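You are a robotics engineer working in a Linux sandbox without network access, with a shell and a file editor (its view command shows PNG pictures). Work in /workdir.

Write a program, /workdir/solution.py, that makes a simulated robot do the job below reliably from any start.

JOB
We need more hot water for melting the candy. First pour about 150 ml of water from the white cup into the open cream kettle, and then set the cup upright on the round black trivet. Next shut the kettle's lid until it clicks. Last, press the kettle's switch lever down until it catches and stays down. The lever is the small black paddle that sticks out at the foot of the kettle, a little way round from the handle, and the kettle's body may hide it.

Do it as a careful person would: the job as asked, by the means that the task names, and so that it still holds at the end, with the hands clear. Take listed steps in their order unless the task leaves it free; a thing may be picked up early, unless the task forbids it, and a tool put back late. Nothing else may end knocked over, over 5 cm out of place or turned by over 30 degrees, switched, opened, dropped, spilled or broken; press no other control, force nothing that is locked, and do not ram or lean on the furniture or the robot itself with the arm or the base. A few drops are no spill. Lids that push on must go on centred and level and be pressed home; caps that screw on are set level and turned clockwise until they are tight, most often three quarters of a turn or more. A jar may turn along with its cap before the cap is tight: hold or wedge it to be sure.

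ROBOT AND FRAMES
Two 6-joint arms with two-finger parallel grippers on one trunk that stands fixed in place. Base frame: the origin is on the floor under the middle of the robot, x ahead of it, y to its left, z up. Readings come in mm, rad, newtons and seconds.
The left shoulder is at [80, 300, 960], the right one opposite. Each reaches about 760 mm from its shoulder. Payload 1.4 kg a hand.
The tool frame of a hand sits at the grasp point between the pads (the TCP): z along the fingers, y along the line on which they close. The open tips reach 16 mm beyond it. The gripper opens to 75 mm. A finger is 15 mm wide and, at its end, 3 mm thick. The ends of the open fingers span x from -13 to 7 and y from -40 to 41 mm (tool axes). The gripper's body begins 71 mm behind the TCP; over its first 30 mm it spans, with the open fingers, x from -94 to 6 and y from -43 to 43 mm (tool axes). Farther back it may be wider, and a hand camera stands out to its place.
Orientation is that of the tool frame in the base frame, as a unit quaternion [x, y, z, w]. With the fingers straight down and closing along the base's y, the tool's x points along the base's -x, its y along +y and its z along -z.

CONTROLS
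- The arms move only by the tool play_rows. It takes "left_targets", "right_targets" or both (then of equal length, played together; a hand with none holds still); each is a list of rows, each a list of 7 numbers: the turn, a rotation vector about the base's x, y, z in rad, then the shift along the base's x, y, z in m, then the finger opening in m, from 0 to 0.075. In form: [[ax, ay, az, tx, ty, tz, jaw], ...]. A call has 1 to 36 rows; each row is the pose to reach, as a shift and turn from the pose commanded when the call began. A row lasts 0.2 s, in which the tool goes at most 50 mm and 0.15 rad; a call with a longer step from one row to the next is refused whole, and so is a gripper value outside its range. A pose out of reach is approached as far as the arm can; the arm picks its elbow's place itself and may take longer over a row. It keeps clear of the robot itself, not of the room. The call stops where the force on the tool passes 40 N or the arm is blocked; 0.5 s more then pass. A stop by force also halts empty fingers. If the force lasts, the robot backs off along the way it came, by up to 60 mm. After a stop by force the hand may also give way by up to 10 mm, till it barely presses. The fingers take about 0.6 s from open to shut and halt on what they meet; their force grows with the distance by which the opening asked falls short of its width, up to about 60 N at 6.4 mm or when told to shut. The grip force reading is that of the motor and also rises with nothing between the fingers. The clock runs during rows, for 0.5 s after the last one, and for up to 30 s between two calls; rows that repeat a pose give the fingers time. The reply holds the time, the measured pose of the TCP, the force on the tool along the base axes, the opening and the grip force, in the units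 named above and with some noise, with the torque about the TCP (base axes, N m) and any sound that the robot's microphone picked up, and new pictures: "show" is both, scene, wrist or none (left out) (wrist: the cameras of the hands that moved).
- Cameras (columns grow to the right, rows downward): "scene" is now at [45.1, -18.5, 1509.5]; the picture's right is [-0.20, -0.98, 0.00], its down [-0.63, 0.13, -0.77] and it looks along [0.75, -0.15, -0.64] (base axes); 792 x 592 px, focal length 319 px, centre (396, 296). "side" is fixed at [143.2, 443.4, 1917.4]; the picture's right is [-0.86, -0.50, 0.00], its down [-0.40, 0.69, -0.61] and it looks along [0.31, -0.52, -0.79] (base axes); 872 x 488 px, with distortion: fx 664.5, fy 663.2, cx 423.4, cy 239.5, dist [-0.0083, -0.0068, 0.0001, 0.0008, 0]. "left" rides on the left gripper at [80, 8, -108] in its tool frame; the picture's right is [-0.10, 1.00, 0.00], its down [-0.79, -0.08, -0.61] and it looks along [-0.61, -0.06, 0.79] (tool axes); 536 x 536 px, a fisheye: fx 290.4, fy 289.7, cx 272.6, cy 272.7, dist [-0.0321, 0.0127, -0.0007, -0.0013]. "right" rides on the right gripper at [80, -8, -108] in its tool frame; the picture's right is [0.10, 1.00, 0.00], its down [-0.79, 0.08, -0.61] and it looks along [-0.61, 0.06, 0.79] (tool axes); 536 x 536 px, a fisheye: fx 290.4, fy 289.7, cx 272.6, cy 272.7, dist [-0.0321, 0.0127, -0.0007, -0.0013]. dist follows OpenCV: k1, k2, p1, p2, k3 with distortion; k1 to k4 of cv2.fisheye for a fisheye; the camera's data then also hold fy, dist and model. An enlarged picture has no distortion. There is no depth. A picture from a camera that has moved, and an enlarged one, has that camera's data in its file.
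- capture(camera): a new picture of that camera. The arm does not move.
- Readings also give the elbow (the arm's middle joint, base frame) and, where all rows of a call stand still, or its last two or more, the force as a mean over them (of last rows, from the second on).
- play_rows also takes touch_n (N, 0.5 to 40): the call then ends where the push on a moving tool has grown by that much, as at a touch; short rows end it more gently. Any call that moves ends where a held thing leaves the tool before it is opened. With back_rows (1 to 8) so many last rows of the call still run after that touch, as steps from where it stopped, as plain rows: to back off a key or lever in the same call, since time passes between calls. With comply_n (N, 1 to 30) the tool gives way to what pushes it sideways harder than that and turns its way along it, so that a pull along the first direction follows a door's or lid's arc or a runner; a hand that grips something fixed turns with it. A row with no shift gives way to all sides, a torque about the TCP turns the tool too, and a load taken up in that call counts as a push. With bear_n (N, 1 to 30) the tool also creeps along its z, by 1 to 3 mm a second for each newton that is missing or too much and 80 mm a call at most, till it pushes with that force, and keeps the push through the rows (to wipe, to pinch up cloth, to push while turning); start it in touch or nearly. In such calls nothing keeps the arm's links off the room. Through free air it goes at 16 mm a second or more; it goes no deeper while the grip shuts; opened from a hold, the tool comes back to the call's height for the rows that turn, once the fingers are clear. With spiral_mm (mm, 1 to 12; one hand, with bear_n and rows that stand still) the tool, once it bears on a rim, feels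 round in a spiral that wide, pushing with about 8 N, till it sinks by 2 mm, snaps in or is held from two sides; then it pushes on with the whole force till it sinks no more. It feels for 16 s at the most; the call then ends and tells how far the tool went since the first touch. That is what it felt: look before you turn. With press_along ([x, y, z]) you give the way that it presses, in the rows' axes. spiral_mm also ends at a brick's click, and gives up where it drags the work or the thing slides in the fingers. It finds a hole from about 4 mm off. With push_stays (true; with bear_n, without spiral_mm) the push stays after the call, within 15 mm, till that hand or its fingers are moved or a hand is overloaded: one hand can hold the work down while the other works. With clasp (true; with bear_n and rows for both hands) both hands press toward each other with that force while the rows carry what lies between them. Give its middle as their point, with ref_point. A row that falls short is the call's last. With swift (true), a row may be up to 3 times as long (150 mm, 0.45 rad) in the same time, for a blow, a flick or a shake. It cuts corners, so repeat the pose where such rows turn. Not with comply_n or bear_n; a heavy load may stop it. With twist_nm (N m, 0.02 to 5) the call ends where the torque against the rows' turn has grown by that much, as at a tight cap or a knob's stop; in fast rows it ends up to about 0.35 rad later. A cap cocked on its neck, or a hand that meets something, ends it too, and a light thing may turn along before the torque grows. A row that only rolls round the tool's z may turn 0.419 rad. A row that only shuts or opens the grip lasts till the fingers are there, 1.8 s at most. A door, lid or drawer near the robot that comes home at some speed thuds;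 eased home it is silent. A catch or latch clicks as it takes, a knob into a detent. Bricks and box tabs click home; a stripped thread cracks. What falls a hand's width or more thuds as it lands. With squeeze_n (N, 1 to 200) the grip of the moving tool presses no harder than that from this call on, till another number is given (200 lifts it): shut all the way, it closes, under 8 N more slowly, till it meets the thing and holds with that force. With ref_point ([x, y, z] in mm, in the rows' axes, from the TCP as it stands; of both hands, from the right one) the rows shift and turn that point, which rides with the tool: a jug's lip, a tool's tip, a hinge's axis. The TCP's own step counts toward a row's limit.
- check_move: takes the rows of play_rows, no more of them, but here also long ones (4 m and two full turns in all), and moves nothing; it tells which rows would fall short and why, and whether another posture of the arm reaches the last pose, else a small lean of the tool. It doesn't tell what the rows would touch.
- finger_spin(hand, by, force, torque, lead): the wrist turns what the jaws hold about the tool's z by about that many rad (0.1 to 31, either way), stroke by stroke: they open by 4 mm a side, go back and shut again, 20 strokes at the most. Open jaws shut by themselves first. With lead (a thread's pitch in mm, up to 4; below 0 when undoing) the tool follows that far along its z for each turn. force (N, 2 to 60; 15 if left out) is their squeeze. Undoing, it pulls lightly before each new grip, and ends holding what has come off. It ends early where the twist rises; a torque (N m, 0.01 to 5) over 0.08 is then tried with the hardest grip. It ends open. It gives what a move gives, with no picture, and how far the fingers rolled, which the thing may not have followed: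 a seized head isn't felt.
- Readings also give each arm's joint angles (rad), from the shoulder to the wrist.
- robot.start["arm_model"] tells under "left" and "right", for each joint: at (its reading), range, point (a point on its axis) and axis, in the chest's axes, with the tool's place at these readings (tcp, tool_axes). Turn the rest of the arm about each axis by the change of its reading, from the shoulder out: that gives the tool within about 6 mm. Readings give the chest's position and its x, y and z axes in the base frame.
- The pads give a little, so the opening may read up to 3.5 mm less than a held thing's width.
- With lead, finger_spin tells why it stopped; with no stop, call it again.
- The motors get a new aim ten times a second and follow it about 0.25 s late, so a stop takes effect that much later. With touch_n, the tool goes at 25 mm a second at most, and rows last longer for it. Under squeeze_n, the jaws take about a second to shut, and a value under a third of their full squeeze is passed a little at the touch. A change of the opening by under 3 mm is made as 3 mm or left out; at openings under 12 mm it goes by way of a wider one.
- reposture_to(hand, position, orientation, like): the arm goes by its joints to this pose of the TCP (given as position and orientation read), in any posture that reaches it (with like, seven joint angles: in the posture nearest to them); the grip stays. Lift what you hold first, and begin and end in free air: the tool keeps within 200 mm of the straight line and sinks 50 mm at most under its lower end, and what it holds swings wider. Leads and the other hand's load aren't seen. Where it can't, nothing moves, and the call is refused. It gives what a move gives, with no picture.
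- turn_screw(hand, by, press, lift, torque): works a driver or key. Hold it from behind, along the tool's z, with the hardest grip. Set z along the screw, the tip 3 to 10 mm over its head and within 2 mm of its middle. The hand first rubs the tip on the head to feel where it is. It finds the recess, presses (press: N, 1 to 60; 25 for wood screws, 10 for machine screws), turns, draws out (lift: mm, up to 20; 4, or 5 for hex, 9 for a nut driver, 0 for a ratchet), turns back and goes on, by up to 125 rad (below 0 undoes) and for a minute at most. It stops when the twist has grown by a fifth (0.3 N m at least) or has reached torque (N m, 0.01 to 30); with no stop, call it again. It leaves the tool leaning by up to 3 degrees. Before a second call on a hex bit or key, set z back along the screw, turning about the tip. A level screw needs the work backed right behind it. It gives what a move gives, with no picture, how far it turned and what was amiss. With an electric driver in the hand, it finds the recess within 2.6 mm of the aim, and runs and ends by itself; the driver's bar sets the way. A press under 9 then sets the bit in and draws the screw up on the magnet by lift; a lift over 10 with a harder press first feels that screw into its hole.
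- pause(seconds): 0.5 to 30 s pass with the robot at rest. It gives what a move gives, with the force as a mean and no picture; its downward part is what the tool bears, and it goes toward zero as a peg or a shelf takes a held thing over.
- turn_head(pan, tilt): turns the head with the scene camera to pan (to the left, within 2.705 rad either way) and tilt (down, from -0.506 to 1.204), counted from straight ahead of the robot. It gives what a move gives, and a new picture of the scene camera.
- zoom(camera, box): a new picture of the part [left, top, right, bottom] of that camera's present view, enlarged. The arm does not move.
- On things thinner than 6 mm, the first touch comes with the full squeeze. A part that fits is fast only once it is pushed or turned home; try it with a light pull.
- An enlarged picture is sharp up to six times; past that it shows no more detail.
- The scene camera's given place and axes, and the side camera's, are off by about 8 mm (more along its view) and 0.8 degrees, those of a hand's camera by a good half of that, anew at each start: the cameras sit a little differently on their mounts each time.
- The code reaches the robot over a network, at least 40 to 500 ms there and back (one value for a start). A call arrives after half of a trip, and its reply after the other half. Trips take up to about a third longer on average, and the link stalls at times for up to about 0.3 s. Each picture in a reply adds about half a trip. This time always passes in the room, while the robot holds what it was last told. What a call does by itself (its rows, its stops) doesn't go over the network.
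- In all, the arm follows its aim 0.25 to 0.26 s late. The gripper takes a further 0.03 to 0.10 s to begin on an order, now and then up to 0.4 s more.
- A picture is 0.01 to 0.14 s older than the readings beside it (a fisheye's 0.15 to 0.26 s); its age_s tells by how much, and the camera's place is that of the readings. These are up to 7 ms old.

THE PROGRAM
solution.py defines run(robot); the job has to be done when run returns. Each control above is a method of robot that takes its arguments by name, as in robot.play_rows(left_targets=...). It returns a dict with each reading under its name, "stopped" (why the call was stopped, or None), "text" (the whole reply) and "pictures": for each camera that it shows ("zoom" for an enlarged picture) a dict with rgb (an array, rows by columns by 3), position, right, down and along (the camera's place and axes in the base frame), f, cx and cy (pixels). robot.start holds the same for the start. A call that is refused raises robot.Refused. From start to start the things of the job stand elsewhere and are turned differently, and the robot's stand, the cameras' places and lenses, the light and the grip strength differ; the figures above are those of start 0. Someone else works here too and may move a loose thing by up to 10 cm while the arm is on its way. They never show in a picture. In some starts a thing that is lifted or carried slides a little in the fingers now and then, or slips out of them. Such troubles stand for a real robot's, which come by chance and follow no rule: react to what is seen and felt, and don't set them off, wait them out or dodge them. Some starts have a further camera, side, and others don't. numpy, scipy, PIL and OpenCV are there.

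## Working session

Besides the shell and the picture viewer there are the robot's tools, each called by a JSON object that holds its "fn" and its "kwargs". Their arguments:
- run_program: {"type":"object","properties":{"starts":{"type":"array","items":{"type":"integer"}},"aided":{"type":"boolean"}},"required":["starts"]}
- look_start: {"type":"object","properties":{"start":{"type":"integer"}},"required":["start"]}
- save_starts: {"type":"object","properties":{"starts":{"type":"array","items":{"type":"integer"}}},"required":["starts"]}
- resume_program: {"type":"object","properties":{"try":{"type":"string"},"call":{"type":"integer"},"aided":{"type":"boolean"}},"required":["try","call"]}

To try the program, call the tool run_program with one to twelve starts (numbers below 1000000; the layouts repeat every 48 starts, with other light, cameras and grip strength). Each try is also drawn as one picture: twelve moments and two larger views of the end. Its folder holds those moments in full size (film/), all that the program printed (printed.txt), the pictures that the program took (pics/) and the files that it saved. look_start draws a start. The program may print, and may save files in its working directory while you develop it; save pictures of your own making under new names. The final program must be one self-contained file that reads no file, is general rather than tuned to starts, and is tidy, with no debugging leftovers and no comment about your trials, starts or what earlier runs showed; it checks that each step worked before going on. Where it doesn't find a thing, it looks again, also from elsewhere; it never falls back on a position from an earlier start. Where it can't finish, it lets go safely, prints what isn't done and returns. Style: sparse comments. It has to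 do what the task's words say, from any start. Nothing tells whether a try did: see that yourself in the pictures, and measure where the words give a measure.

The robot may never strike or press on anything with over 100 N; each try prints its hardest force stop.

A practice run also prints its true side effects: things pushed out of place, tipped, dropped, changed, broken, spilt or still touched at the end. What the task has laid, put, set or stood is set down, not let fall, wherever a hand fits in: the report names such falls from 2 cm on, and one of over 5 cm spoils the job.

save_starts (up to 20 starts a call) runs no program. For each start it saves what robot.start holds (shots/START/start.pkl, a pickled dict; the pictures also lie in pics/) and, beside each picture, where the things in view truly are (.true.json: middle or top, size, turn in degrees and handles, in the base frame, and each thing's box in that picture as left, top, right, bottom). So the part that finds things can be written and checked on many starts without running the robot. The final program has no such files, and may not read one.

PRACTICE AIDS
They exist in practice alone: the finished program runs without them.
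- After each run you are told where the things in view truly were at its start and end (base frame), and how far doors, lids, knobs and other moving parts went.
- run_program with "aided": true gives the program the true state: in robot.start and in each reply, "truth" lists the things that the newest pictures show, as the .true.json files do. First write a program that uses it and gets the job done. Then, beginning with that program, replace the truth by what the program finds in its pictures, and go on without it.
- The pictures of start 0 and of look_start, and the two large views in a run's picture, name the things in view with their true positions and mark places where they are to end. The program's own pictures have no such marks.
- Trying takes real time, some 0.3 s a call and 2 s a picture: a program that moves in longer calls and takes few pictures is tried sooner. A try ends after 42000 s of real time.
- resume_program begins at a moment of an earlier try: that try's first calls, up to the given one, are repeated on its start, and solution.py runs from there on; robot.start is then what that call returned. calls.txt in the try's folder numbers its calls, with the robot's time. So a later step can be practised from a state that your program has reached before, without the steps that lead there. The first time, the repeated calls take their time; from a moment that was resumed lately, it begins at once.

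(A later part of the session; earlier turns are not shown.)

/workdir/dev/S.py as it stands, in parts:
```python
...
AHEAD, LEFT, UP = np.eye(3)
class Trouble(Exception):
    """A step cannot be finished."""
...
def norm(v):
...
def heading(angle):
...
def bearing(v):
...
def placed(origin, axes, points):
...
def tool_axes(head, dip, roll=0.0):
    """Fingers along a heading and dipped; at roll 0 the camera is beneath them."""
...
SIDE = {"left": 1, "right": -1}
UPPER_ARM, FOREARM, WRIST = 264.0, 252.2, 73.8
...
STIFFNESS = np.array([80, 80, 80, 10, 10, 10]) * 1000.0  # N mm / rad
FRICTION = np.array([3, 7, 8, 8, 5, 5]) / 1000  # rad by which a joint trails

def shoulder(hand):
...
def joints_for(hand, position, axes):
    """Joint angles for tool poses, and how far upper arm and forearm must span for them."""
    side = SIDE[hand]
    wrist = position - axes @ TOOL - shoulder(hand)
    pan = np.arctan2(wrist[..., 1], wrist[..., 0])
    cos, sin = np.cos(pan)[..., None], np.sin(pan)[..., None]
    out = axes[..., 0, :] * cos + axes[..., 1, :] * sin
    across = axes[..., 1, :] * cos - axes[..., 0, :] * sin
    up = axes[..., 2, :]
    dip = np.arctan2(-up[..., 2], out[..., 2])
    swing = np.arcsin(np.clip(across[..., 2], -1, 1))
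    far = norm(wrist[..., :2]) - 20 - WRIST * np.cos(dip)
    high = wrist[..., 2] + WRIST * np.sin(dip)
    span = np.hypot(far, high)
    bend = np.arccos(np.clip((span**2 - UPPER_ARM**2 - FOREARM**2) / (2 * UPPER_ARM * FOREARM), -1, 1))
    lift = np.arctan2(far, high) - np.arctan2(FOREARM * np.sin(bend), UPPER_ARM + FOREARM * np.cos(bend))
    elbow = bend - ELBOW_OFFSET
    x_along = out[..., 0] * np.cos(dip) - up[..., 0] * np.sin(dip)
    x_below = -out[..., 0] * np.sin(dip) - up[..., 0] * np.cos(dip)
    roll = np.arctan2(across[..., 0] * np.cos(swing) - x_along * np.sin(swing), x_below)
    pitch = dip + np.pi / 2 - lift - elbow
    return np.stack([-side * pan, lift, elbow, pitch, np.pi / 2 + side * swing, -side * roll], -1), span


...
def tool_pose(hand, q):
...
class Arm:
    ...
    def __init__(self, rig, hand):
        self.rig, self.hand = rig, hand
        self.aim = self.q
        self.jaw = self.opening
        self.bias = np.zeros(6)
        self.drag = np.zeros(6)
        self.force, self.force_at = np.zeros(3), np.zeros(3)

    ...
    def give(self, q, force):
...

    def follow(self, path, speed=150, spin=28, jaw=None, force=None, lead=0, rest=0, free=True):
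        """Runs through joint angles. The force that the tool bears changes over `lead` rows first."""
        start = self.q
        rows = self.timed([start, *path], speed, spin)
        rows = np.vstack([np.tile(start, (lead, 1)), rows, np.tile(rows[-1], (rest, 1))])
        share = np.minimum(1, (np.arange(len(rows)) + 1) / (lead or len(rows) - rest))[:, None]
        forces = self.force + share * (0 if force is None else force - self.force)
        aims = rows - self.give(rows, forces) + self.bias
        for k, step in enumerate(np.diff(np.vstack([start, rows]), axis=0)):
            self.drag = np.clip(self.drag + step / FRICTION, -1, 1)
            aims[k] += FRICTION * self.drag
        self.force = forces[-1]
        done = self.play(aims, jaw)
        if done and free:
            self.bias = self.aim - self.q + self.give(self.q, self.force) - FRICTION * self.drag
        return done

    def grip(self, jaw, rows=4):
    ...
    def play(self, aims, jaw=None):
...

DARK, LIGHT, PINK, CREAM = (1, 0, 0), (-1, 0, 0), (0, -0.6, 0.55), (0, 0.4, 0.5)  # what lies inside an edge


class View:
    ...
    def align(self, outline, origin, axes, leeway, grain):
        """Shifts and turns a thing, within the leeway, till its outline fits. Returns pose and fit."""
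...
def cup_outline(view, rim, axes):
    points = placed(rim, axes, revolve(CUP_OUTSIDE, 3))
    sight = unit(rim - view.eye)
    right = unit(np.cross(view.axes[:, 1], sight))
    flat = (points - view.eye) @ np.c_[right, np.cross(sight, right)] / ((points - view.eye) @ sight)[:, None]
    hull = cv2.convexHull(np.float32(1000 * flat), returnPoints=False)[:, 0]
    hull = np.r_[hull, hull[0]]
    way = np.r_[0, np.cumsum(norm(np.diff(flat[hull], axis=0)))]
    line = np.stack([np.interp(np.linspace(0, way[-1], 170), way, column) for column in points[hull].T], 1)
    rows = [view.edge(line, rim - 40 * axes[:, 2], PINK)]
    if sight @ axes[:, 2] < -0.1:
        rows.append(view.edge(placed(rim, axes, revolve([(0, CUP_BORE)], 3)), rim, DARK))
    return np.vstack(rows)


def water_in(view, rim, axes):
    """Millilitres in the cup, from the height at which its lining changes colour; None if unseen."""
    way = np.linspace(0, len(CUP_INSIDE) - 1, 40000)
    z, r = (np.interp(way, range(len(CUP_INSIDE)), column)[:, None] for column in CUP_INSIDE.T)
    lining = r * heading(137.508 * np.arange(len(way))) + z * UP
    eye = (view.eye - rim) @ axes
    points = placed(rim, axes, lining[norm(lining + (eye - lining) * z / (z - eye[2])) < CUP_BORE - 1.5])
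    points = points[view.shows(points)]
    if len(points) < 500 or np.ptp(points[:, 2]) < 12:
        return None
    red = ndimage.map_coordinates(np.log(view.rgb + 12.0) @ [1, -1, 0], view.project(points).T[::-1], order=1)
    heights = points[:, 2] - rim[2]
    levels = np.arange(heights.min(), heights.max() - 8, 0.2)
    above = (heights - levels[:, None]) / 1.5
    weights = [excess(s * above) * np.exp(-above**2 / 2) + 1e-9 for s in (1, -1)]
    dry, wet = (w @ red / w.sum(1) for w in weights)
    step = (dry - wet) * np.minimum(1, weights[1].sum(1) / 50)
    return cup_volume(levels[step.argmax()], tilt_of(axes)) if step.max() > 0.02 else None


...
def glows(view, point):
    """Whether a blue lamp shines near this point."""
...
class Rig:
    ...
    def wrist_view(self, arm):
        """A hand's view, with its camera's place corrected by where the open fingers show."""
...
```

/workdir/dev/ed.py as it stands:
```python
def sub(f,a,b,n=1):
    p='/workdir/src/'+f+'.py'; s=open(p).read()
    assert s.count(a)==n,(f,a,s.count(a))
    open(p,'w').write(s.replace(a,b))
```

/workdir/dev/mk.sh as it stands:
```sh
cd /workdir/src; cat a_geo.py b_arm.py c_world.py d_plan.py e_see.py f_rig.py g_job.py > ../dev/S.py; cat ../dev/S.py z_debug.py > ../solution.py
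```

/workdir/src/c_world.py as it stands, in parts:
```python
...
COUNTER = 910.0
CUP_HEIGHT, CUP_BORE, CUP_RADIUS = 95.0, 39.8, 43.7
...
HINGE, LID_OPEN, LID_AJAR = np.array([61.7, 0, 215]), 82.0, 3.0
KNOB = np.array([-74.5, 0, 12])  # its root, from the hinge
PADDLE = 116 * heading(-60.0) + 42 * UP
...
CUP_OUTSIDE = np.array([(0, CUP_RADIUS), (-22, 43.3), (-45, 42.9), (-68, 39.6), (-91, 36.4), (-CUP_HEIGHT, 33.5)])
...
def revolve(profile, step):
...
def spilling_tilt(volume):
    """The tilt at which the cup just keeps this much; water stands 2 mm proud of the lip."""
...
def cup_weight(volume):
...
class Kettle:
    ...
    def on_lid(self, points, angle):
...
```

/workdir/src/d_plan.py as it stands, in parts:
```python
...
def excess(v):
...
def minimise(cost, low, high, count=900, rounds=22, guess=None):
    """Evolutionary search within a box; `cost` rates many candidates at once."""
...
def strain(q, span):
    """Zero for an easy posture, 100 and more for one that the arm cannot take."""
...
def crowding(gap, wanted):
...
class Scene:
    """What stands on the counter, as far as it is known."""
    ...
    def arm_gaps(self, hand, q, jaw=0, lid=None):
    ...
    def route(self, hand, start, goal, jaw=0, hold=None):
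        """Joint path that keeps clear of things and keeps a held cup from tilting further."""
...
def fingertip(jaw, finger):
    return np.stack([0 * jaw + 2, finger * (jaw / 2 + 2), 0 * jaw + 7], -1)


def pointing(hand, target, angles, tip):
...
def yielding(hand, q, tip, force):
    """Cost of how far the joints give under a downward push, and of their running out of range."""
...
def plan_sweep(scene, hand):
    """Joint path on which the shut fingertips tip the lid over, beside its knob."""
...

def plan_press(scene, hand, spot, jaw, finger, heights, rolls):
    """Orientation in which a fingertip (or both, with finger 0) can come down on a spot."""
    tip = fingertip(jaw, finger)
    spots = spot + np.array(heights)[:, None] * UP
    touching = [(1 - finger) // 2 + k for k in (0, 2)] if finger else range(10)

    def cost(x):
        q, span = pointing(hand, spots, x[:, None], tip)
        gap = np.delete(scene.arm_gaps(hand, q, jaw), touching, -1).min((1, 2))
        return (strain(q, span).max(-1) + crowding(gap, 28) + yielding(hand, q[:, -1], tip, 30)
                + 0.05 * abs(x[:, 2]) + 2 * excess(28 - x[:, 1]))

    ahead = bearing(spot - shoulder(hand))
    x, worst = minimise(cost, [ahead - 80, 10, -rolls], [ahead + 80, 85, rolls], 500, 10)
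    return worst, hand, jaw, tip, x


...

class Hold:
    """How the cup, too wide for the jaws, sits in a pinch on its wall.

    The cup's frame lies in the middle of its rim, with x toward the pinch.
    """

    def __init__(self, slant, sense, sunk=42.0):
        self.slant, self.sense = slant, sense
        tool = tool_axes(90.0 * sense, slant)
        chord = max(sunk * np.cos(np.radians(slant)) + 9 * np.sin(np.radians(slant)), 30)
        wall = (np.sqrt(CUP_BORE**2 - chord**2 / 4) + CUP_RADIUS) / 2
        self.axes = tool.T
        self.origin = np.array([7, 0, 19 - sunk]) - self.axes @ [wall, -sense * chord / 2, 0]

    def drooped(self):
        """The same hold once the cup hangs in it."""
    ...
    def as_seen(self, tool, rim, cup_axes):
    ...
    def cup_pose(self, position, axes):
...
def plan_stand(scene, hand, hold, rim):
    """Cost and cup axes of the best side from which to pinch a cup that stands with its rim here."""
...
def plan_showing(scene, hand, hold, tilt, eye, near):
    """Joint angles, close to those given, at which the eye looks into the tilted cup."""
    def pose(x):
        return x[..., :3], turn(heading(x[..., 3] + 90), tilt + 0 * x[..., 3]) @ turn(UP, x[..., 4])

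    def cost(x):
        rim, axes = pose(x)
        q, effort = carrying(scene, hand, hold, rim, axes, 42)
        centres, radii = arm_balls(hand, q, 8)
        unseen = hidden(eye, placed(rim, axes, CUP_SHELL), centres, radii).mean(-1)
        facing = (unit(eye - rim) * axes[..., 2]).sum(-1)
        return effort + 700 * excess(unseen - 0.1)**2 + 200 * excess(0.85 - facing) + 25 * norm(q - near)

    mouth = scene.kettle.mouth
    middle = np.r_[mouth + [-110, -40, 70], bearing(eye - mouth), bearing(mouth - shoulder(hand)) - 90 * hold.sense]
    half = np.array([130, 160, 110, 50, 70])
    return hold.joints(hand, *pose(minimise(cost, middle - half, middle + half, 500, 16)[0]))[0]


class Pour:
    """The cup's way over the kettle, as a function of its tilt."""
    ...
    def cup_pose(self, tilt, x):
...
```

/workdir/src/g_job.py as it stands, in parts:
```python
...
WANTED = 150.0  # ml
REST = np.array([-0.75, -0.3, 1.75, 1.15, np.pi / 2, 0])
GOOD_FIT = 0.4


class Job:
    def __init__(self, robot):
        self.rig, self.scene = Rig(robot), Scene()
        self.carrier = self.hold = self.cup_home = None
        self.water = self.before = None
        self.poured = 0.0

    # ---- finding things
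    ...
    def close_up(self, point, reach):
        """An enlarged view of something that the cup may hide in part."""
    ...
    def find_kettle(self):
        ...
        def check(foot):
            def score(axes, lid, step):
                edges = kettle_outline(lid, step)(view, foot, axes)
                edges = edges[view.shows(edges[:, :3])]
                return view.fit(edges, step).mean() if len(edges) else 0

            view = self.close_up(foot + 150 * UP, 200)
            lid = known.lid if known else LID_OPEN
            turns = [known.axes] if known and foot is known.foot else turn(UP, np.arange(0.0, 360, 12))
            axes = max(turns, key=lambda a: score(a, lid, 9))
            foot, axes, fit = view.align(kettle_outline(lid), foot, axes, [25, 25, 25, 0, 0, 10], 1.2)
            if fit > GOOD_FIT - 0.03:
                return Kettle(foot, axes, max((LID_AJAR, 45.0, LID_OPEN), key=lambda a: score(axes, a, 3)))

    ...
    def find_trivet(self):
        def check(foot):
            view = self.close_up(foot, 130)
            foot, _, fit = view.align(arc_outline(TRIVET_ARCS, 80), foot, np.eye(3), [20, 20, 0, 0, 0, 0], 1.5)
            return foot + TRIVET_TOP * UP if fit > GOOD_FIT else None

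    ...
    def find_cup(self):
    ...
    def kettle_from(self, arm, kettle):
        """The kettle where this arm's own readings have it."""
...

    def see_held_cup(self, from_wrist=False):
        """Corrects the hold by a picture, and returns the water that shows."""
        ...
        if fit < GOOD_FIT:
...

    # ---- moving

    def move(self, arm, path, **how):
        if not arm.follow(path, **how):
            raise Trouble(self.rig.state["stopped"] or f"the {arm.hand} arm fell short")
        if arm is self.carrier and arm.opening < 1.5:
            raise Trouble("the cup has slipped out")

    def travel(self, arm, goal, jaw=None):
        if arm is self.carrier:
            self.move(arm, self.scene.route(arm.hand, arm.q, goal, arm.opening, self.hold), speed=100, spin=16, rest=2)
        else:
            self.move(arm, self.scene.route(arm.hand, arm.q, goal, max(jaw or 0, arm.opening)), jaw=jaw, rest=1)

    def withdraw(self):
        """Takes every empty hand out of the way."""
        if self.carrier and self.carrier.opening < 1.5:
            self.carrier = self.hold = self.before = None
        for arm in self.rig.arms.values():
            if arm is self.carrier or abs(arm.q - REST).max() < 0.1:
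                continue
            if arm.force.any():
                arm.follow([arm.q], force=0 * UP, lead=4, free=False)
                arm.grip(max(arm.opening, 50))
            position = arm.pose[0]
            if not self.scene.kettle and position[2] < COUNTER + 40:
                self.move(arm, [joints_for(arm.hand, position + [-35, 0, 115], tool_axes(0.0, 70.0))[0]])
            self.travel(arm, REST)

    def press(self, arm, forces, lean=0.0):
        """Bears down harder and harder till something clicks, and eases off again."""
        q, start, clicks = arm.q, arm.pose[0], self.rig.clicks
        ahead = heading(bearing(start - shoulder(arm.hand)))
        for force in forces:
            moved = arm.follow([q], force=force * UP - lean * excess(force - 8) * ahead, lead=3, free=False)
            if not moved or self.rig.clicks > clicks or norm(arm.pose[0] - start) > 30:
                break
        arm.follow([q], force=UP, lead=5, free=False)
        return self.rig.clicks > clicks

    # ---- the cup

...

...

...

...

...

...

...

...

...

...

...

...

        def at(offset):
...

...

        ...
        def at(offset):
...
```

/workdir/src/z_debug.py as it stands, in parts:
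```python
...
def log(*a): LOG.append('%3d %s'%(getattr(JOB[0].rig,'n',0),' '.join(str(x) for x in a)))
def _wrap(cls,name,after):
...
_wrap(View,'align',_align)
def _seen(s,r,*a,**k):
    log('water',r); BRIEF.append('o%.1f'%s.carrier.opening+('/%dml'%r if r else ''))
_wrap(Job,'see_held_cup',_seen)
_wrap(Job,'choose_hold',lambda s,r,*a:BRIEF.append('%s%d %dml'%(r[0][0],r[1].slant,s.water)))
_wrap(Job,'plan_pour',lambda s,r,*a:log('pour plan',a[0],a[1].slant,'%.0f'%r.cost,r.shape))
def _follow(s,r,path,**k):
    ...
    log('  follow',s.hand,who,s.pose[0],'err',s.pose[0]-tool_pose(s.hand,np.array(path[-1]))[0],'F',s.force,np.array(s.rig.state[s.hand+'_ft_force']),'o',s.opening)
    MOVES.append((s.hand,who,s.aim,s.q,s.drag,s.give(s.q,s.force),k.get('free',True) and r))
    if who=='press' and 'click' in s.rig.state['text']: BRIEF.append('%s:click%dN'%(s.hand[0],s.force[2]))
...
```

```bash
cd /workdir/dev; python3 - <<'E'
from ed import sub
sub('a_geo',"FRICTION = np.array([3, 7, 8, 8, 5, 5]) / 1000","FRICTION = np.array([3.5, 12, 7.5, 7, 5, 4.5]) / 1000")
sub('a_geo',"bend = np.arccos(np.clip((span**2 - UPPER_ARM**2 - FOREARM**2) / (2 * UPPER_ARM * FOREARM), -1, 1))","bend = np.arccos(np.clip((span**2 - UPPER_ARM**2 - FOREARM**2) / (2 * UPPER_ARM * FOREARM), -1, 0.98))")
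sub('b_arm',"        self.bias = np.zeros(6)\n","")
sub('b_arm',"rest=0, free=True):","rest=0):")
sub('b_arm',"self.give(rows, forces) + self.bias","self.give(rows, forces)")
sub('b_arm',"""        done = self.play(aims, jaw)
        if done and free:
            self.bias = self.aim - self.q + self.give(self.q, self.force) - FRICTION * self.drag
        return done
""","""        return self.play(aims, jaw)
""")
sub('e_see',"points = placed(rim, axes, revolve(CUP_OUTSIDE, 3))","points = placed(rim, axes, revolve(CUP_OUTSIDE, 3) * GLARE)")
sub('e_see',"revolve([(0, CUP_BORE)], 3)), rim, DARK))","revolve([(0, CUP_BORE)], 3) * GLARE), rim, DARK))")
sub('e_see',"  # what lies inside an edge\n","  # what lies inside an edge\nGLARE = 1.01  # the white cup looks this much larger than it is\n")
sub('e_see',"points = placed(rim, axes, lining[norm(","points = placed(rim, axes, GLARE * lining[norm(")
sub('e_see',"heights = points[:, 2] - rim[2]","heights = (points[:, 2] - rim[2]) / GLARE")
p='../src/d_plan.py'; s=open(p).read()
s=s[:s.index('def plan_press')]+'''class Press:
    """How a fingertip, or both (finger 0), can come down on a spot through the given heights."""

    def __init__(self, scene, hand, spot, jaw, finger, heights, rolls):
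        self.hand, self.jaw, self.finger, self.heights = hand, jaw, finger, np.array(heights)
        self.tip = fingertip(jaw, finger) + (0 if finger else np.array([3, 0, -6]))
        self.angles = np.array([bearing(spot - shoulder(hand)), 47.5, 0])
        self.aim_at(scene, spot, [80, 37.5, rolls])

    def joints(self, offset):
        return pointing(self.hand, self.spot + offset, self.angles, self.tip)[0]

    def aim_at(self, scene, spot, leeway):
        touching = [(1 - self.finger) // 2 + k for k in (0, 2)] if self.finger else range(10)

        def cost(x):
            q, span = pointing(self.hand, spot + self.heights[:, None] * UP, x[:, None], self.tip)
            gap = np.delete(scene.arm_gaps(self.hand, q, self.jaw), touching, -1).min((1, 2))
            return (strain(q, span).max(-1) + crowding(gap, 28) + yielding(self.hand, q[:, -1], self.tip, 30)
                    + 0.05 * abs(x[:, 2]) + 2 * excess(28 - x[:, 1]))

        self.spot = spot
        self.angles, self.cost = minimise(cost, self.angles - leeway, self.angles + leeway, 500, 10)

    def hover(self, scene, height):
        """Joint angles at a free place, from which the hand can move in straight."""
        offsets = np.array([(x, y, height) for x in range(-80, 81, 10) for y in range(-80, 81, 10)], float)
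        way = self.spot + np.linspace(offsets, self.heights[0] * UP, 5, axis=1)[:, :-1]
        q, span = pointing(self.hand, way, self.angles, self.tip)
        gaps = scene.arm_gaps(self.hand, q, self.jaw)
        cost = (strain(q, span)[:, 0] + crowding(gaps[:, 0].min(-1), 55) + 0.1 * norm(offsets)
                + crowding(gaps[..., 10:].min(-1), 28).sum(-1))
        return q[cost.argmin(), 0]


'''+s[s.index('class Hold:'):]
s=s.replace("""    return np.stack([0 * jaw + 2, finger * (jaw / 2 + 2), 0 * jaw + 7], -1)""","""    return np.array([2, finger * (jaw / 2 + 2), 7])""")
s=s.replace("""    def __init__(self, slant, sense, sunk=42.0):
        self.slant, self.sense = slant, sense
        tool = tool_axes(90.0 * sense, slant)""","""    def __init__(self, slant, sunk=42.0):
        self.slant = slant
        tool = tool_axes(90.0, slant)""").replace("[wall, -sense * chord / 2, 0]","[wall, -chord / 2, 0]").replace(" - 90 * hold.sense"," - 90")
s=s.replace("""sits in a pinch on its wall.""","""sits in a pinch on its wall, to the left of the slanted fingers.""")
open(p,'w').write(s)

p='../src/g_job.py'; s=open(p).read()
s=s[:s.index('    # ---- moving')]+'''    # ---- moving

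    def move(self, arm, path, **how):
        done = arm.follow(path, **how)
        if arm is self.carrier and (arm.opening < 1.5 or "left the" in (self.rig.state["stopped"] or "")):
            rim = self.hold.cup_pose(*arm.pose)[0]
            self.carrier, self.scene.cup = None, np.r_[rim[:2], COUNTER + CUP_HEIGHT]
            raise Trouble("the cup has slipped out")
        if not done:
            raise Trouble(self.rig.state["stopped"] or f"the {arm.hand} arm fell short")

    def travel(self, arm, goal, jaw=None):
        if arm is self.carrier:
            self.move(arm, self.scene.route(arm.hand, arm.q, goal, arm.opening, self.hold), speed=100, spin=16, rest=2)
        else:
            self.move(arm, self.scene.route(arm.hand, arm.q, goal, max(jaw or 0, arm.opening)), jaw=jaw, rest=1)

    def rise(self, arm, height):
        position, axes = arm.pose
        self.move(arm, [joints_for(arm.hand, position + height * UP, axes)[0]], force=0 * UP, speed=60)

    def withdraw(self):
        """Puts a held cup back, and takes both hands out of the way."""
        if self.carrier:
            self.set_cup_down(lambda: self.cup_home)
        for arm in self.rig.arms.values():
            if arm.force.any():
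                arm.grip(max(arm.opening, 40))
                self.rise(arm, 40)
            position = arm.pose[0]
            if not self.scene.kettle and position[2] < COUNTER + 40:
                self.move(arm, [joints_for(arm.hand, position + [-35, 0, 115], tool_axes(0.0, 70.0))[0]])
            if abs(arm.q - REST).max() > 0.1:
                self.travel(arm, REST)

    def line_up(self, spot, plans, height):
        """Brings the best placed hand over spot(kettle), guided by its own camera."""
        plan = min(plans, key=lambda p: p.cost)
        arm, hover = self.rig.arms[plan.hand], plan.hover(self.scene, height)
        arm.force_at = plan.tip
        self.travel(arm, hover, plan.jaw)
        seen = Scene(self.kettle_from(arm, self.scene.kettle))
        plan.aim_at(seen, spot(seen.kettle), [8, 8, 0])
        hover = plan.hover(seen, height)
        self.move(arm, [hover, plan.joints(plan.heights[0] * UP)], speed=60, rest=2)
        plan.spot = spot(self.kettle_from(arm, seen.kettle))
        return arm, plan, hover

    def press(self, arm, forces, lean=0.0):
        """Bears down harder and harder till something clicks, and eases off again."""
        q, start, clicks = arm.q, arm.pose[0], self.rig.clicks
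        ahead = heading(bearing(start - shoulder(arm.hand)))
        for force in forces:
            moved = arm.follow([q], force=force * UP - lean * excess(force - 8) * ahead, lead=3)
            if not moved or self.rig.clicks > clicks or norm(arm.pose[0] - start) > 30:
                break
        arm.follow([q], force=UP, lead=5)

    # ---- the cup

    @property
    def to_keep(self):
        return excess((self.full or self.water) - WANTED)

    def plan_pour(self, hand, hold, earlier=None):
        first, last = spilling_tilt(self.water), spilling_tilt(self.to_keep)
        return Pour(self.scene, hand, hold, first, last, self.rig.eye, earlier and earlier.shape)

    def choose_hold(self, pouring):
        """The hand, hold and pour that cost least. Steep fingers grip deeper, flat ones reach farther."""
        options = []
        for hand in SIDE:
            for slant in (35.0, 30.0, 25.0):
                hold = Hold(slant)
                taking, leaving = (plan_stand(self.scene, hand, hold, rim)[0]
                                   for rim in (self.scene.cup, self.scene.trivet + CUP_HEIGHT * UP))
                cost = excess(taking - 20) + 2.5 * (35 - slant) + 50 * self.misfits.count((hand, slant))
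                cost += min(leaving, 35) if pouring else leaving
                if all(cost + 20 * pouring < option[0] for option in options):
                    plan = self.plan_pour(hand, hold.drooped()) if pouring else None
                    options.append((cost + (plan.cost if plan else 0), hand, hold, plan))
        cost, hand, hold, plan = min(options, key=lambda option: option[0])
        if cost > 200:
            raise Trouble("neither arm reaches far enough with the cup")
        return self.rig.arms[hand], hold, plan

    def pick_cup(self, arm, hold):
        rim = self.scene.cup
        axes = plan_stand(self.scene, arm.hand, hold, rim)[1]

        def above(height):
            return hold.joints(arm.hand, rim + height * axes[:, 2], axes)[0]

        self.travel(arm, above(85), jaw=50)
        for height in (58, 40):
            self.move(arm, [above(height)], speed=60, rest=1)
            rim, axes, fit = self.rig.wrist_view(arm).align(cup_outline, rim, axes, [32, 32, 32, 6, 6, 0], 0.6)
            if fit < GOOD_FIT:
                raise Trouble("the cup is not where it was seen")
        self.move(arm, [above(30), above(10)], speed=40)
        too_high = np.clip(hold.cup_pose(*arm.pose)[0][2] - rim[2] - 10, -4, 4)
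        self.move(arm, [above(-2 - too_high)], speed=25)
        arm.grip(0, 6)
        if not SHALLOW_GRIP < arm.opening < 14:
            arm.grip(50)
            self.rise(arm, 60)
            raise Trouble("the fingers missed the cup's wall")
        self.carrier, self.hold, self.cup_home, self.scene.cup = arm, hold, self.scene.cup, None
        arm.force_at = hold.origin - 55 * hold.axes[:, 2]
        self.move(arm, [above(35)], force=cup_weight(self.water), lead=4, speed=50)
        if not self.see_held_cup(self.rig.wrist_view(arm)):
            raise Trouble("the cup does not show in the hand")

    def set_cup_down(self, place, rim=None):
        """Stands the cup with its rim at place(), which is asked again once the cup is over it."""
        arm, rim = self.carrier, place() if rim is None else rim

        def above(height):
            return self.hold.joints(arm.hand, rim + height * UP, axes)[0]

        for _ in range(3):
            axes = plan_stand(self.scene, arm.hand, self.hold, rim)[1]
            self.travel(arm, above(45))
            aimed, rim = rim, place()
            if norm(rim - aimed) < 20:
                break
        self.see_held_cup(self.cup_close_up())
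        self.move(arm, [above(32), above(20)], speed=50, spin=15, rest=1)
        self.see_held_cup(self.cup_close_up())
        for height in range(5, -35, -5):
            arm.follow([above(height)], speed=25)
            if self.hold.cup_pose(*arm.pose)[0][2] - rim[2] > max(height + 6, min(height + 10, 0)):
                break
        self.carrier, self.scene.cup = None, rim
        arm.follow([above(height + 5)], force=0 * UP, lead=4)
        arm.grip(14)
        arm.grip(40, 3)
        self.rise(arm, 55)

    def measure_water(self, plan, tilts):
        """Shows the held cup to the head camera, at each of these tilts till water is seen in it."""
        arm = self.carrier
        for tilt in tilts:
            near = plan.joints(plan.knots[:1])[0]
            self.travel(arm, plan_showing(self.scene, arm.hand, self.hold, tilt, self.rig.eye, near))
            view = self.cup_close_up()
            if not self.see_held_cup(view):
                raise Trouble("the cup does not show in the hand")
            water = water_in(view, *self.hold.cup_pose(*arm.pose))
            if water:
                return water
        return 0.0

    # ---- the steps

    def pour(self):
        self.withdraw()
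        self.find_kettle(), self.find_trivet(), self.find_cup()
        arm, hold, plan = self.choose_hold(pouring=True)
        self.pick_cup(arm, hold)
        showing = [min(plan.knots[0], 32)]
        self.water = self.measure_water(plan, showing)
        lag = 3.5  # the cup tilts less than the hand, as it gives in the pinch
        for _ in range(6):
            if self.full and self.water < self.to_keep + 10:
                print(f"Poured about {self.full - self.water:.0f} ml.")
                return
            if (self.full or self.water) < 0.85 * WANTED:
                raise Trouble("too little water shows in the cup")
            if self.find_kettle().lid < LID_OPEN:
                raise Trouble("the kettle is not open")
            plan, opening = self.plan_pour(arm.hand, self.hold, plan), arm.opening
            if plan.cost > 100:
                self.misfits.append((arm.hand, hold.slant))
                raise Trouble("the cup does not reach over the kettle in this hold")
            if opening < SHALLOW_GRIP:
                raise Trouble("the cup has slid in the fingers")
            tilt, before = spilling_tilt(self.to_keep) + lag, self.water
            path = plan.joints(np.linspace(plan.knots[0], tilt, 12))
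            self.travel(arm, path[0])
            steady = opening - arm.opening < 1.2
            if steady:
                self.full = self.full or before
                self.move(arm, path, speed=60, spin=16, force=cup_weight(self.to_keep), rest=8)
                self.move(arm, path[-2::-1], speed=60, spin=18)
            self.water = self.measure_water(plan, showing + [tilt - 22] * steady)
            if steady:
                lag = min(tilt - spilling_tilt(self.water) - 1, lag + 5) if before - self.water > 4 else lag + 2
        raise Trouble("the water does not run as it should")

    def stand_cup(self):
        def trivet(looking=True):
            return (self.find_trivet() if looking else self.scene.trivet) + CUP_HEIGHT * UP

        if not self.carrier or plan_stand(self.scene, self.carrier.hand, self.hold, trivet(False))[0] > 40:
            self.withdraw()
            if norm((self.find_cup() - trivet())[:2]) < WELL_PLACED:
                return
            self.pick_cup(*self.choose_hold(pouring=False)[:2])
        self.set_cup_down(trivet, trivet(False))
        self.withdraw()
        if norm((self.find_cup() - trivet())[:2]) > WELL_PLACED:
            raise Trouble("the cup is off the middle of the trivet")

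    def shut_lid(self):
        def knob(kettle):
            return kettle.on_lid(KNOB, LID_AJAR)

        clicks = self.rig.clicks
        if self.find_kettle().lid > LID_AJAR:
            _, hand, path = min((plan_sweep(self.scene, hand) for hand in SIDE), key=lambda plan: plan[0])
            self.travel(self.rig.arms[hand], path[0], jaw=0)
            self.move(self.rig.arms[hand], path, speed=50)
            self.scene.kettle.lid = LID_AJAR
            self.withdraw()
            if self.find_kettle().lid > LID_AJAR:
                raise Trouble("the lid did not come down")
        if self.rig.clicks == clicks:
            plans = [Press(self.scene, hand, knob(self.scene.kettle), 60.0, 0, [24, -5], 1) for hand in SIDE]
            arm, plan, hover = self.line_up(knob, plans, 55)
            self.move(arm, [plan.joints(16 * UP), plan.joints(-2 * UP)], speed=35)
            self.move(arm, [plan.joints(-2 * UP)], force=2.5 * UP, lead=3)
            arm.grip(0, 5)
            if arm.opening > 8:
                self.press(arm, (8, *range(12, 33, 2)), lean=0.25)
            arm.grip(plan.jaw)
            self.move(arm, [plan.joints(24 * UP), hover], force=0 * UP, speed=60)
            self.withdraw()
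        if self.rig.clicks == clicks:
            raise Trouble("the lid did not click")

    def switch_on(self):
        def paddle(kettle):
            return kettle.at(PADDLE)

        self.find_kettle().lid = 0.0
        plans = [Press(self.scene, hand, paddle(self.scene.kettle), 75.0, -SIDE[hand], [32, 5, -8], 115)
                 for hand in SIDE]
        arm, plan, hover = self.line_up(paddle, plans, 70)
        clicks = self.rig.clicks
        self.move(arm, [plan.joints(20 * UP), plan.joints(5 * UP)], speed=25)
        self.press(arm, (3, 6, *range(10, 31, 4)))
        self.move(arm, [plan.joints(32 * UP)], force=0 * UP, speed=40, rest=1)
        lit = glows(self.rig.wrist_view(arm), plan.spot)
        self.move(arm, [hover], speed=60)
        self.withdraw()
        if not lit and self.rig.clicks == clicks:
            raise Trouble("the lever did not catch")

    def attempt(self, step):
        for setbacks in range(5):
            try:
                if setbacks:
                    self.withdraw()
                step()
                return True
            except (Trouble, self.rig.robot.Refused) as trouble:
                print(f"Setback: {trouble}")
        return False


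def run(robot):
    job = Job(robot)
    steps = [(job.pour, "pouring the water"), (job.stand_cup, "standing the cup on the trivet"),
             (job.shut_lid, "shutting the lid"), (job.switch_on, "switching the kettle on")]
    while steps and job.attempt(steps[0][0]):
        steps.pop(0)
    undone = [name for _, name in steps] + ([] if job.attempt(job.withdraw) else ["taking the hands clear"])
    print("Not done: " + ", ".join(undone) + "." if undone else "Done.")
'''
a=s.index('    def see_held_cup'); b=s.index('    # ---- moving')
s=s[:a]+'''    def cup_close_up(self):
        rim, axes = self.hold.cup_pose(*self.carrier.pose)
        return self.rig.close_up(rim - 35 * axes[:, 2], 100)

    def see_held_cup(self, view):
        """Corrects the hold by a view, if the cup shows in it."""
        tool = self.carrier.pose
        rim, axes, fit = view.align(cup_outline, *self.hold.cup_pose(*tool), [30, 30, 30, 13, 13, 13], 0.5)
        if fit > GOOD_FIT:
            self.hold = self.hold.as_seen(tool, rim, axes)
        return fit > GOOD_FIT

'''+s[b:]
s=s.replace("""        self.water = self.before = None
        self.poured = 0.0
""","""        self.water = self.full = None  # ml in the cup now, and before the pouring
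        self.misfits = []
""").replace("GOOD_FIT = 0.4\n","GOOD_FIT = 0.37\nSHALLOW_GRIP = 4.5  # the deeper the fingers sit on the cup's curved wall, the wider they stand\nWELL_PLACED = 45\n").replace("GOOD_FIT - 0.03","GOOD_FIT").replace("[20, 20, 0, 0, 0, 0], 1.5","[20, 20, 14, 0, 0, 0], 1.5")
s=s.replace("steady = opening - arm.opening < 1.2","steady = bool(opening - arm.opening < 1.2)")
open(p,'w').write(s)
sub('z_debug',"""def _seen(s,r,*a,**k):
    log('water',r); BRIEF.append('o%.1f'%s.carrier.opening+('/%dml'%r if r else ''))
_wrap(Job,'see_held_cup',_seen)""","""def _seen(s,r,*a,**k):
    log('water',r); BRIEF.append('o%.1f'%s.carrier.opening+('/%dml'%r if r is not None else ''))
_wrap(Job,'measure_water',_seen); _wrap(Job,'pick_cup',_seen)
_wrap(Press,'aim_at',lambda s,r,*a:log('press plan',s.hand,'%.0f'%s.cost,s.angles))""")
sub('z_debug',"r[0][0],r[1].slant","r[0].hand[0],r[1].slant")
sub('z_debug',"k.get('free',True) and r","r")
sub('z_debug',"s.give(s.q,s.force),r))","s.give(s.q,s.force),r))\n    e=norm(s.pose[0]-tool_pose(s.hand,np.array(path[-1]))[0])\n    if e>13 and who!='press': BRIEF.append('err%d@%d'%(e,s.rig.n))")
E
sh mk.sh; python3 -c "import S"; grep -h -i -o ".\{60\}\(left the\|leaves\|slipped\|lost\).\{40\}" ../runs/*/printed.txt ../runs/*/calls.txt | sort | uniq -c | head -5
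```

```text
      1 open 0.0 39.8 stopped in row 1 (right hand): the held thing left the tool; the commanded pose is now the mea
```

```bash
cd /workdir/dev; python3 - <<'E'
from ed import sub
sub('g_job',"range(5, -35, -5)","range(0, -35, -5)")
sub('g_job',"> max(height + 6, min(height + 10, 0)):","> height + 6:")
sub('g_job',"above(height + 5)]","above(height + 4)]")
E
sh mk.sh; cat > lg.sh <<'E'
# lg.sh run from to
grep -v -e wrist_view -e water /workdir/runs/$1/log.txt | awk -v a=$2 -v b=$3 '$1>=a && $1<=b' | sed 's/open.*//; s/  */ /g; s/\([0-9]\)\.\([] ]\)/\1\2/g; s/\[ /[/g; s/follow //; s/align //'
E
```

```text
(no output)
```

{"fn": "run_program", "kwargs": {"starts": [10,15,27,13]}}

```text
start 10: the program crashed; ended at 25 s after 10 calls; force stops 0; side effects: none; picture: runs/022_start10/film.png
truly, at the start (base frame, mm): white cup middle [423.0, 59.0, 958.0], turned 104.0 degrees; kettle middle [600.0, 230.0, 1024.0], turned 110.0 degrees; trivet middle [464.0, -171.0, 919.0], turned 17.0 degrees; kettle lid middle [592.0, 250.0, 1182.0], turned to 82.0 degrees (shut 0.0, open 82.0); kettle switch middle [683.0, 285.0, 948.0], turned to 0.0 degrees (shut 0.0, open 14.0); oven temperature dial middle [365.0, 503.0, 816.0], turned to -0.0 degrees (shut 0.0, open 260.0); hob four zone key middle [472.0, 543.0, 916.0], slid to -0.0 (shut 0.0, open 2.0); kettle base middle [611.0, 200.0, 921.0], turned -71.0 degrees; hob three zone key middle [472.0, 583.0, 916.0], slid to -0.0 (shut 0.0, open 2.0); hob two zone key middle [472.0, 623.0, 916.0], slid to -0.0 (shut 0.0, open 2.0); hob one zone key middle [472.0, 663.0, 916.0], slid to -0.0 (shut 0.0, open 2.0); kitchen unit cupboard door middle [427.0, 95.0, 515.0], turned to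 0.0 degrees (shut 0.0, open 94.0)
truly, at the end (base frame, mm): white cup middle [423.0, 59.0, 958.0], turned 104.0 degrees; kettle middle [600.0, 230.0, 1024.0], turned 110.0 degrees; trivet middle [464.0, -171.0, 919.0], turned 17.0 degrees; kettle lid middle [592.0, 250.0, 1182.0], turned to 82.0 degrees (shut 0.0, open 82.0); kettle switch middle [683.0, 285.0, 948.0], turned to 0.0 degrees (shut 0.0, open 14.0); hob four zone key middle [472.0, 543.0, 916.0], slid to -0.0 (shut 0.0, open 2.0); oven temperature dial middle [365.0, 503.0, 816.0], turned to -0.0 degrees (shut 0.0, open 260.0); hob three zone key middle [472.0, 583.0, 916.0], slid to -0.0 (shut 0.0, open 2.0); hob two zone key middle [472.0, 623.0, 916.0], slid to -0.0 (shut 0.0, open 2.0); hob one zone key middle [472.0, 663.0, 916.0], slid to -0.0 (shut 0.0, open 2.0); hob plus key middle [472.0, 723.0, 916.0], slid to -0.0 (shut 0.0, open 2.0)
truly, parts that move: kettle lid turns from 0 (shut) to 82 (open) degrees: 82 at the start, 82 to 82 on the way, 82 at the end; kettle switch turns from 0 (shut) to 14 (open) degrees: 0 at the start, 0 to 0 on the way, 0 at the end; oven temperature dial turns from 0 (shut) to 260 (open) degrees: -0 at the start, -0 to -0 on the way, -0 at the end; hob four zone key slides from 0 (shut) to 2 (open) mm: -0 at the start, -0 to -0 on the way, -0 at the end; hob three zone key slides from 0 (shut) to 2 (open) mm: -0 at the start, -0 to -0 on the way, -0 at the end; hob two zone key slides from 0 (shut) to 2 (open) mm: -0 at the start, -0 to -0 on the way, -0 at the end; hob one zone key slides from 0 (shut) to 2 (open) mm: -0 at the start, -0 to -0 on the way, -0 at the end; kitchen unit cupboard door turns from 0 (shut) to 94 (open) degrees: 0 at the start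, 0 to 0 on the way, 0 at the end
t11
Traceback (most recent call last):
  File "solution.py", line 1253, in run
    try: _run(robot)
         ~~~~^^^^^^^
  File "solution.py", line 1204, in run
    while steps and job.attempt(steps[0][0]):
                    ~~~~~~~~~~~^^^^^^^^^^^^^
  File "solution.py", line 1193, in attempt
    step()
    ~~~~^^
  File "solution.py", line 1097, in pour
    arm, hold, plan = self.choose_hold(pouring=True)
                      ~~~~~~~~~~~~~~~~^^^^^^^^^^^^^^
  File "solution.py", line 1217, in g
    r=f(self,*a,**k); after(self,r,*a,**k); return r
                      ~~~~~^^^^^^^^^^^^^^^
TypeError: <lambda>() got an unexpected keyword argument 'pouring'

start 15: the program crashed; ended at 22 s after 10 calls; force stops 0; side effects: none; picture: runs/022_start15/film.png
truly, at the start (base frame, mm): white cup middle [427.0, -19.0, 958.0], turned -75.0 degrees; kettle middle [600.0, 180.0, 1024.0], turned 110.0 degrees; trivet middle [472.0, -222.0, 919.0], turned -154.0 degrees; kettle lid middle [592.0, 200.0, 1182.0], turned to 82.0 degrees (shut 0.0, open 82.0); kettle switch middle [683.0, 235.0, 948.0], turned to 0.0 degrees (shut 0.0, open 14.0); oven temperature dial middle [365.0, 453.0, 816.0], turned to -0.0 degrees (shut 0.0, open 260.0); hob four zone key middle [472.0, 493.0, 916.0], slid to -0.0 (shut 0.0, open 2.0); hob three zone key middle [472.0, 533.0, 916.0], slid to -0.0 (shut 0.0, open 2.0); hob two zone key middle [472.0, 573.0, 916.0], slid to -0.0 (shut 0.0, open 2.0); kettle base middle [611.0, 150.0, 921.0], turned -71.0 degrees; hob one zone key middle [472.0, 613.0, 916.0], slid to -0.0 (shut 0.0, open 2.0); hob plus key middle [472.0, 673.0, 916.0], slid to -0.0 (shut 0.0, open 2.0)
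truly, at the end (base frame, mm): white cup middle [427.0, -19.0, 958.0], turned -75.0 degrees; kettle middle [600.0, 180.0, 1024.0], turned 110.0 degrees; trivet middle [472.0, -222.0, 919.0], turned -154.0 degrees; kettle lid middle [592.0, 200.0, 1182.0], turned to 82.0 degrees (shut 0.0, open 82.0); kettle switch middle [683.0, 235.0, 948.0], turned to 0.0 degrees (shut 0.0, open 14.0); hob four zone key middle [472.0, 493.0, 916.0], slid to -0.0 (shut 0.0, open 2.0); hob three zone key middle [472.0, 533.0, 916.0], slid to -0.0 (shut 0.0, open 2.0); oven temperature dial middle [365.0, 453.0, 816.0], turned to -0.0 degrees (shut 0.0, open 260.0); hob two zone key middle [472.0, 573.0, 916.0], slid to -0.0 (shut 0.0, open 2.0); hob one zone key middle [472.0, 613.0, 916.0], slid to -0.0 (shut 0.0, open 2.0); hob plus key middle [472.0, 673.0, 916.0], slid to -0.0 (shut 0.0, open 2.0); hob minus key middle [472.0, 713.0, 916.0], slid to -0.0 (shut 0.0, open 2.0)
truly, parts that move: kettle lid turns from 0 (shut) to 82 (open) degrees: 82 at the start, 82 to 82 on the way, 82 at the end; kettle switch turns from 0 (shut) to 14 (open) degrees: 0 at the start, 0 to 0 on the way, 0 at the end; oven temperature dial turns from 0 (shut) to 260 (open) degrees: -0 at the start, -0 to -0 on the way, -0 at the end; hob four zone key slides from 0 (shut) to 2 (open) mm: -0 at the start, -0 to -0 on the way, -0 at the end; hob three zone key slides from 0 (shut) to 2 (open) mm: -0 at the start, -0 to -0 on the way, -0 at the end; hob two zone key slides from 0 (shut) to 2 (open) mm: -0 at the start, -0 to -0 on the way, -0 at the end; hob one zone key slides from 0 (shut) to 2 (open) mm: -0 at the start, -0 to -0 on the way, -0 at the end; hob plus key slides from 0 (shut) to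 2 (open) mm: -0 at the start, -0 to -0 on the way, -0 at the end
t10
Traceback (most recent call last):
  File "solution.py", line 1253, in run
    try: _run(robot)
         ~~~~^^^^^^^
  File "solution.py", line 1204, in run
    while steps and job.attempt(steps[0][0]):
                    ~~~~~~~~~~~^^^^^^^^^^^^^
  File "solution.py", line 1193, in attempt
    step()
    ~~~~^^
  File "solution.py", line 1097, in pour
    arm, hold, plan = self.choose_hold(pouring=True)
                      ~~~~~~~~~~~~~~~~^^^^^^^^^^^^^^
  File "solution.py", line 1217, in g
    r=f(self,*a,**k); after(self,r,*a,**k); return r
                      ~~~~~^^^^^^^^^^^^^^^
TypeError: <lambda>() got an unexpected keyword argument 'pouring'

start 27: the program crashed; ended at 21 s after 10 calls; force stops 0; side effects: none; picture: runs/022_start27/film.png
truly, at the start (base frame, mm): white cup middle [462.0, -26.0, 958.0], turned 175.0 degrees; kettle middle [650.0, 80.0, 1024.0], turned 110.0 degrees; trivet middle [614.0, -344.0, 919.0], turned 175.0 degrees; kettle lid middle [642.0, 100.0, 1182.0], turned to 82.0 degrees (shut 0.0, open 82.0); kettle switch middle [733.0, 135.0, 948.0], turned to 0.0 degrees (shut 0.0, open 14.0); oven temperature dial middle [415.0, 353.0, 816.0], turned to 0.0 degrees (shut 0.0, open 260.0); hob three zone key middle [522.0, 433.0, 916.0], slid to -0.0 (shut 0.0, open 2.0); hob two zone key middle [522.0, 473.0, 916.0], slid to -0.0 (shut 0.0, open 2.0); hob one zone key middle [522.0, 513.0, 916.0], slid to -0.0 (shut 0.0, open 2.0); hob plus key middle [522.0, 573.0, 916.0], slid to -0.0 (shut 0.0, open 2.0); hob minus key middle [522.0, 613.0, 916.0], slid to -0.0 (shut 0.0, open 2.0); oven mode dial middle [415.0, 693.0, 816.0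], turned to -0.0 degrees (shut 0.0, open 270.0); hob power key middle [522.0, 653.0, 916.0], slid to -0.0 (shut 0.0, open 2.0); kettle base middle [661.0, 50.0, 921.0], turned -71.0 degrees; oven door middle [444.0, 523.0, 530.0], turned to -0.0 degrees (shut 0.0, open 88.0)
truly, at the end (base frame, mm): white cup middle [462.0, -26.0, 958.0], turned 175.0 degrees; kettle middle [650.0, 80.0, 1024.0], turned 110.0 degrees; trivet middle [614.0, -344.0, 919.0], turned 175.0 degrees; kettle lid middle [642.0, 100.0, 1182.0], turned to 82.0 degrees (shut 0.0, open 82.0); kettle switch middle [733.0, 135.0, 948.0], turned to 0.0 degrees (shut 0.0, open 14.0); hob two zone key middle [522.0, 473.0, 916.0], slid to -0.0 (shut 0.0, open 2.0); hob one zone key middle [522.0, 513.0, 916.0], slid to -0.0 (shut 0.0, open 2.0); hob three zone key middle [522.0, 433.0, 916.0], slid to -0.0 (shut 0.0, open 2.0); hob four zone key middle [522.0, 393.0, 916.0], slid to -0.0 (shut 0.0, open 2.0); hob plus key middle [522.0, 573.0, 916.0], slid to -0.0 (shut 0.0, open 2.0); oven temperature dial middle [415.0, 353.0, 816.0], turned to 0.0 degrees (shut 0.0, open 260.0); hob minus key middle [522.0, 613.0, 916.0], slid to -0.0 (shut 0.0, open 2.0); hob power key middle [522.0, 653.0, 916.0], slid to -0.0 (shut 0.0, open 2.0); oven mode dial middle [415.0, 693.0, 816.0], turned to -0.0 degrees (shut 0.0, open 270.0)
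truly, parts that move: kettle lid turns from 0 (shut) to 82 (open) degrees: 82 at the start, 82 to 82 on the way, 82 at the end; kettle switch turns from 0 (shut) to 14 (open) degrees: 0 at the start, 0 to 0 on the way, 0 at the end; oven temperature dial turns from 0 (shut) to 260 (open) degrees: 0 at the start, 0 to 0 on the way, 0 at the end; hob three zone key slides from 0 (shut) to 2 (open) mm: -0 at the start, -0 to -0 on the way, -0 at the end; hob two zone key slides from 0 (shut) to 2 (open) mm: -0 at the start, -0 to -0 on the way, -0 at the end; hob one zone key slides from 0 (shut) to 2 (open) mm: -0 at the start, -0 to -0 on the way, -0 at the end; hob plus key slides from 0 (shut) to 2 (open) mm: -0 at the start, -0 to -0 on the way, -0 at the end; hob minus key slides from 0 (shut) to 2 (open) mm: -0 at the start, -0 to -0 on the way, -0 at the end
t9
Traceback (most recent call last):
  File "solution.py", line 1253, in run
    try: _run(robot)
         ~~~~^^^^^^^
  File "solution.py", line 1204, in run
    while steps and job.attempt(steps[0][0]):
                    ~~~~~~~~~~~^^^^^^^^^^^^^
  File "solution.py", line 1193, in attempt
    step()
    ~~~~^^
  File "solution.py", line 1097, in pour
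    arm, hold, plan = self.choose_hold(pouring=True)
                      ~~~~~~~~~~~~~~~~^^^^^^^^^^^^^^
  File "solution.py", line 1217, in g
    r=f(self,*a,**k); after(self,r,*a,**k); return r
                      ~~~~~^^^^^^^^^^^^^^^
TypeError: <lambda>() got an unexpected keyword argument 'pouring'

start 13: the program crashed; ended at 22 s after 10 calls; force stops 0; side effects: none; picture: runs/022_start13/film.png
truly, at the start (base frame, mm): white cup middle [460.0, -90.0, 958.0], turned 180.0 degrees; kettle middle [600.0, 130.0, 1024.0], turned 110.0 degrees; trivet middle [481.0, -300.0, 919.0], turned 117.0 degrees; kettle lid middle [592.0, 150.0, 1182.0], turned to 82.0 degrees (shut 0.0, open 82.0); kettle switch middle [683.0, 185.0, 948.0], turned to 0.0 degrees (shut 0.0, open 14.0); oven temperature dial middle [365.0, 403.0, 816.0], turned to -0.0 degrees (shut 0.0, open 260.0); hob four zone key middle [472.0, 443.0, 916.0], slid to -0.0 (shut 0.0, open 2.0); hob three zone key middle [472.0, 483.0, 916.0], slid to -0.0 (shut 0.0, open 2.0); hob two zone key middle [472.0, 523.0, 916.0], slid to -0.0 (shut 0.0, open 2.0); hob one zone key middle [472.0, 563.0, 916.0], slid to -0.0 (shut 0.0, open 2.0); hob plus key middle [472.0, 623.0, 916.0], slid to -0.0 (shut 0.0, open 2.0); kettle base middle [611.0, 100.0, 921.0], turned -71.0 degrees; hob minus key middle [472.0, 663.0, 916.0], slid to -0.0 (shut 0.0, open 2.0); hob power key middle [472.0, 703.0, 916.0], slid to -0.0 (shut 0.0, open 2.0); oven mode dial middle [365.0, 743.0, 816.0], turned to -0.0 degrees (shut 0.0, open 270.0)
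truly, at the end (base frame, mm): white cup middle [460.0, -90.0, 958.0], turned 180.0 degrees; kettle middle [600.0, 130.0, 1024.0], turned 110.0 degrees; trivet middle [481.0, -300.0, 919.0], turned 117.0 degrees; kettle lid middle [592.0, 150.0, 1182.0], turned to 82.0 degrees (shut 0.0, open 82.0); kettle switch middle [683.0, 185.0, 948.0], turned to 0.0 degrees (shut 0.0, open 14.0); hob three zone key middle [472.0, 483.0, 916.0], slid to -0.0 (shut 0.0, open 2.0); hob two zone key middle [472.0, 523.0, 916.0], slid to -0.0 (shut 0.0, open 2.0); hob four zone key middle [472.0, 443.0, 916.0], slid to -0.0 (shut 0.0, open 2.0); hob one zone key middle [472.0, 563.0, 916.0], slid to -0.0 (shut 0.0, open 2.0); oven temperature dial middle [365.0, 403.0, 816.0], turned to -0.0 degrees (shut 0.0, open 260.0); hob plus key middle [472.0, 623.0, 916.0], slid to -0.0 (shut 0.0, open 2.0); hob minus key middle [472.0, 663.0, 916.0], slid to -0.0 (shut 0.0, open 2.0); hob power key middle [472.0, 703.0, 916.0], slid to -0.0 (shut 0.0, open 2.0); oven mode dial middle [365.0, 743.0, 816.0], turned to -0.0 degrees (shut 0.0, open 270.0)
truly, parts that move: kettle lid turns from 0 (shut) to 82 (open) degrees: 82 at the start, 82 to 82 on the way, 82 at the end; kettle switch turns from 0 (shut) to 14 (open) degrees: 0 at the start, 0 to 0 on the way, 0 at the end; oven temperature dial turns from 0 (shut) to 260 (open) degrees: -0 at the start, -0 to -0 on the way, -0 at the end; hob four zone key slides from 0 (shut) to 2 (open) mm: -0 at the start, -0 to -0 on the way, -0 at the end; hob three zone key slides from 0 (shut) to 2 (open) mm: -0 at the start, -0 to -0 on the way, -0 at the end; hob two zone key slides from 0 (shut) to 2 (open) mm: -0 at the start, -0 to -0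 on the way, -0 at the end; hob one zone key slides from 0 (shut) to 2 (open) mm: -0 at the start, -0 to -0 on the way, -0 at the end; hob plus key slides from 0 (shut) to 2 (open) mm: -0 at the start, -0 to -0 on the way, -0 at the end
t10
Traceback (most recent call last):
  File "solution.py", line 1253, in run
    try: _run(robot)
         ~~~~^^^^^^^
  File "solution.py", line 1204, in run
    while steps and job.attempt(steps[0][0]):
                    ~~~~~~~~~~~^^^^^^^^^^^^^
  File "solution.py", line 1193, in attempt
    step()
    ~~~~^^
  File "solution.py", line 1097, in pour
    arm, hold, plan = self.choose_hold(pouring=True)
                      ~~~~~~~~~~~~~~~~^^^^^^^^^^^^^^
  File "solution.py", line 1217, in g
    r=f(self,*a,**k); after(self,r,*a,**k); return r
                      ~~~~~^^^^^^^^^^^^^^^
TypeError: <lambda>() got an unexpected keyword argument 'pouring'
```

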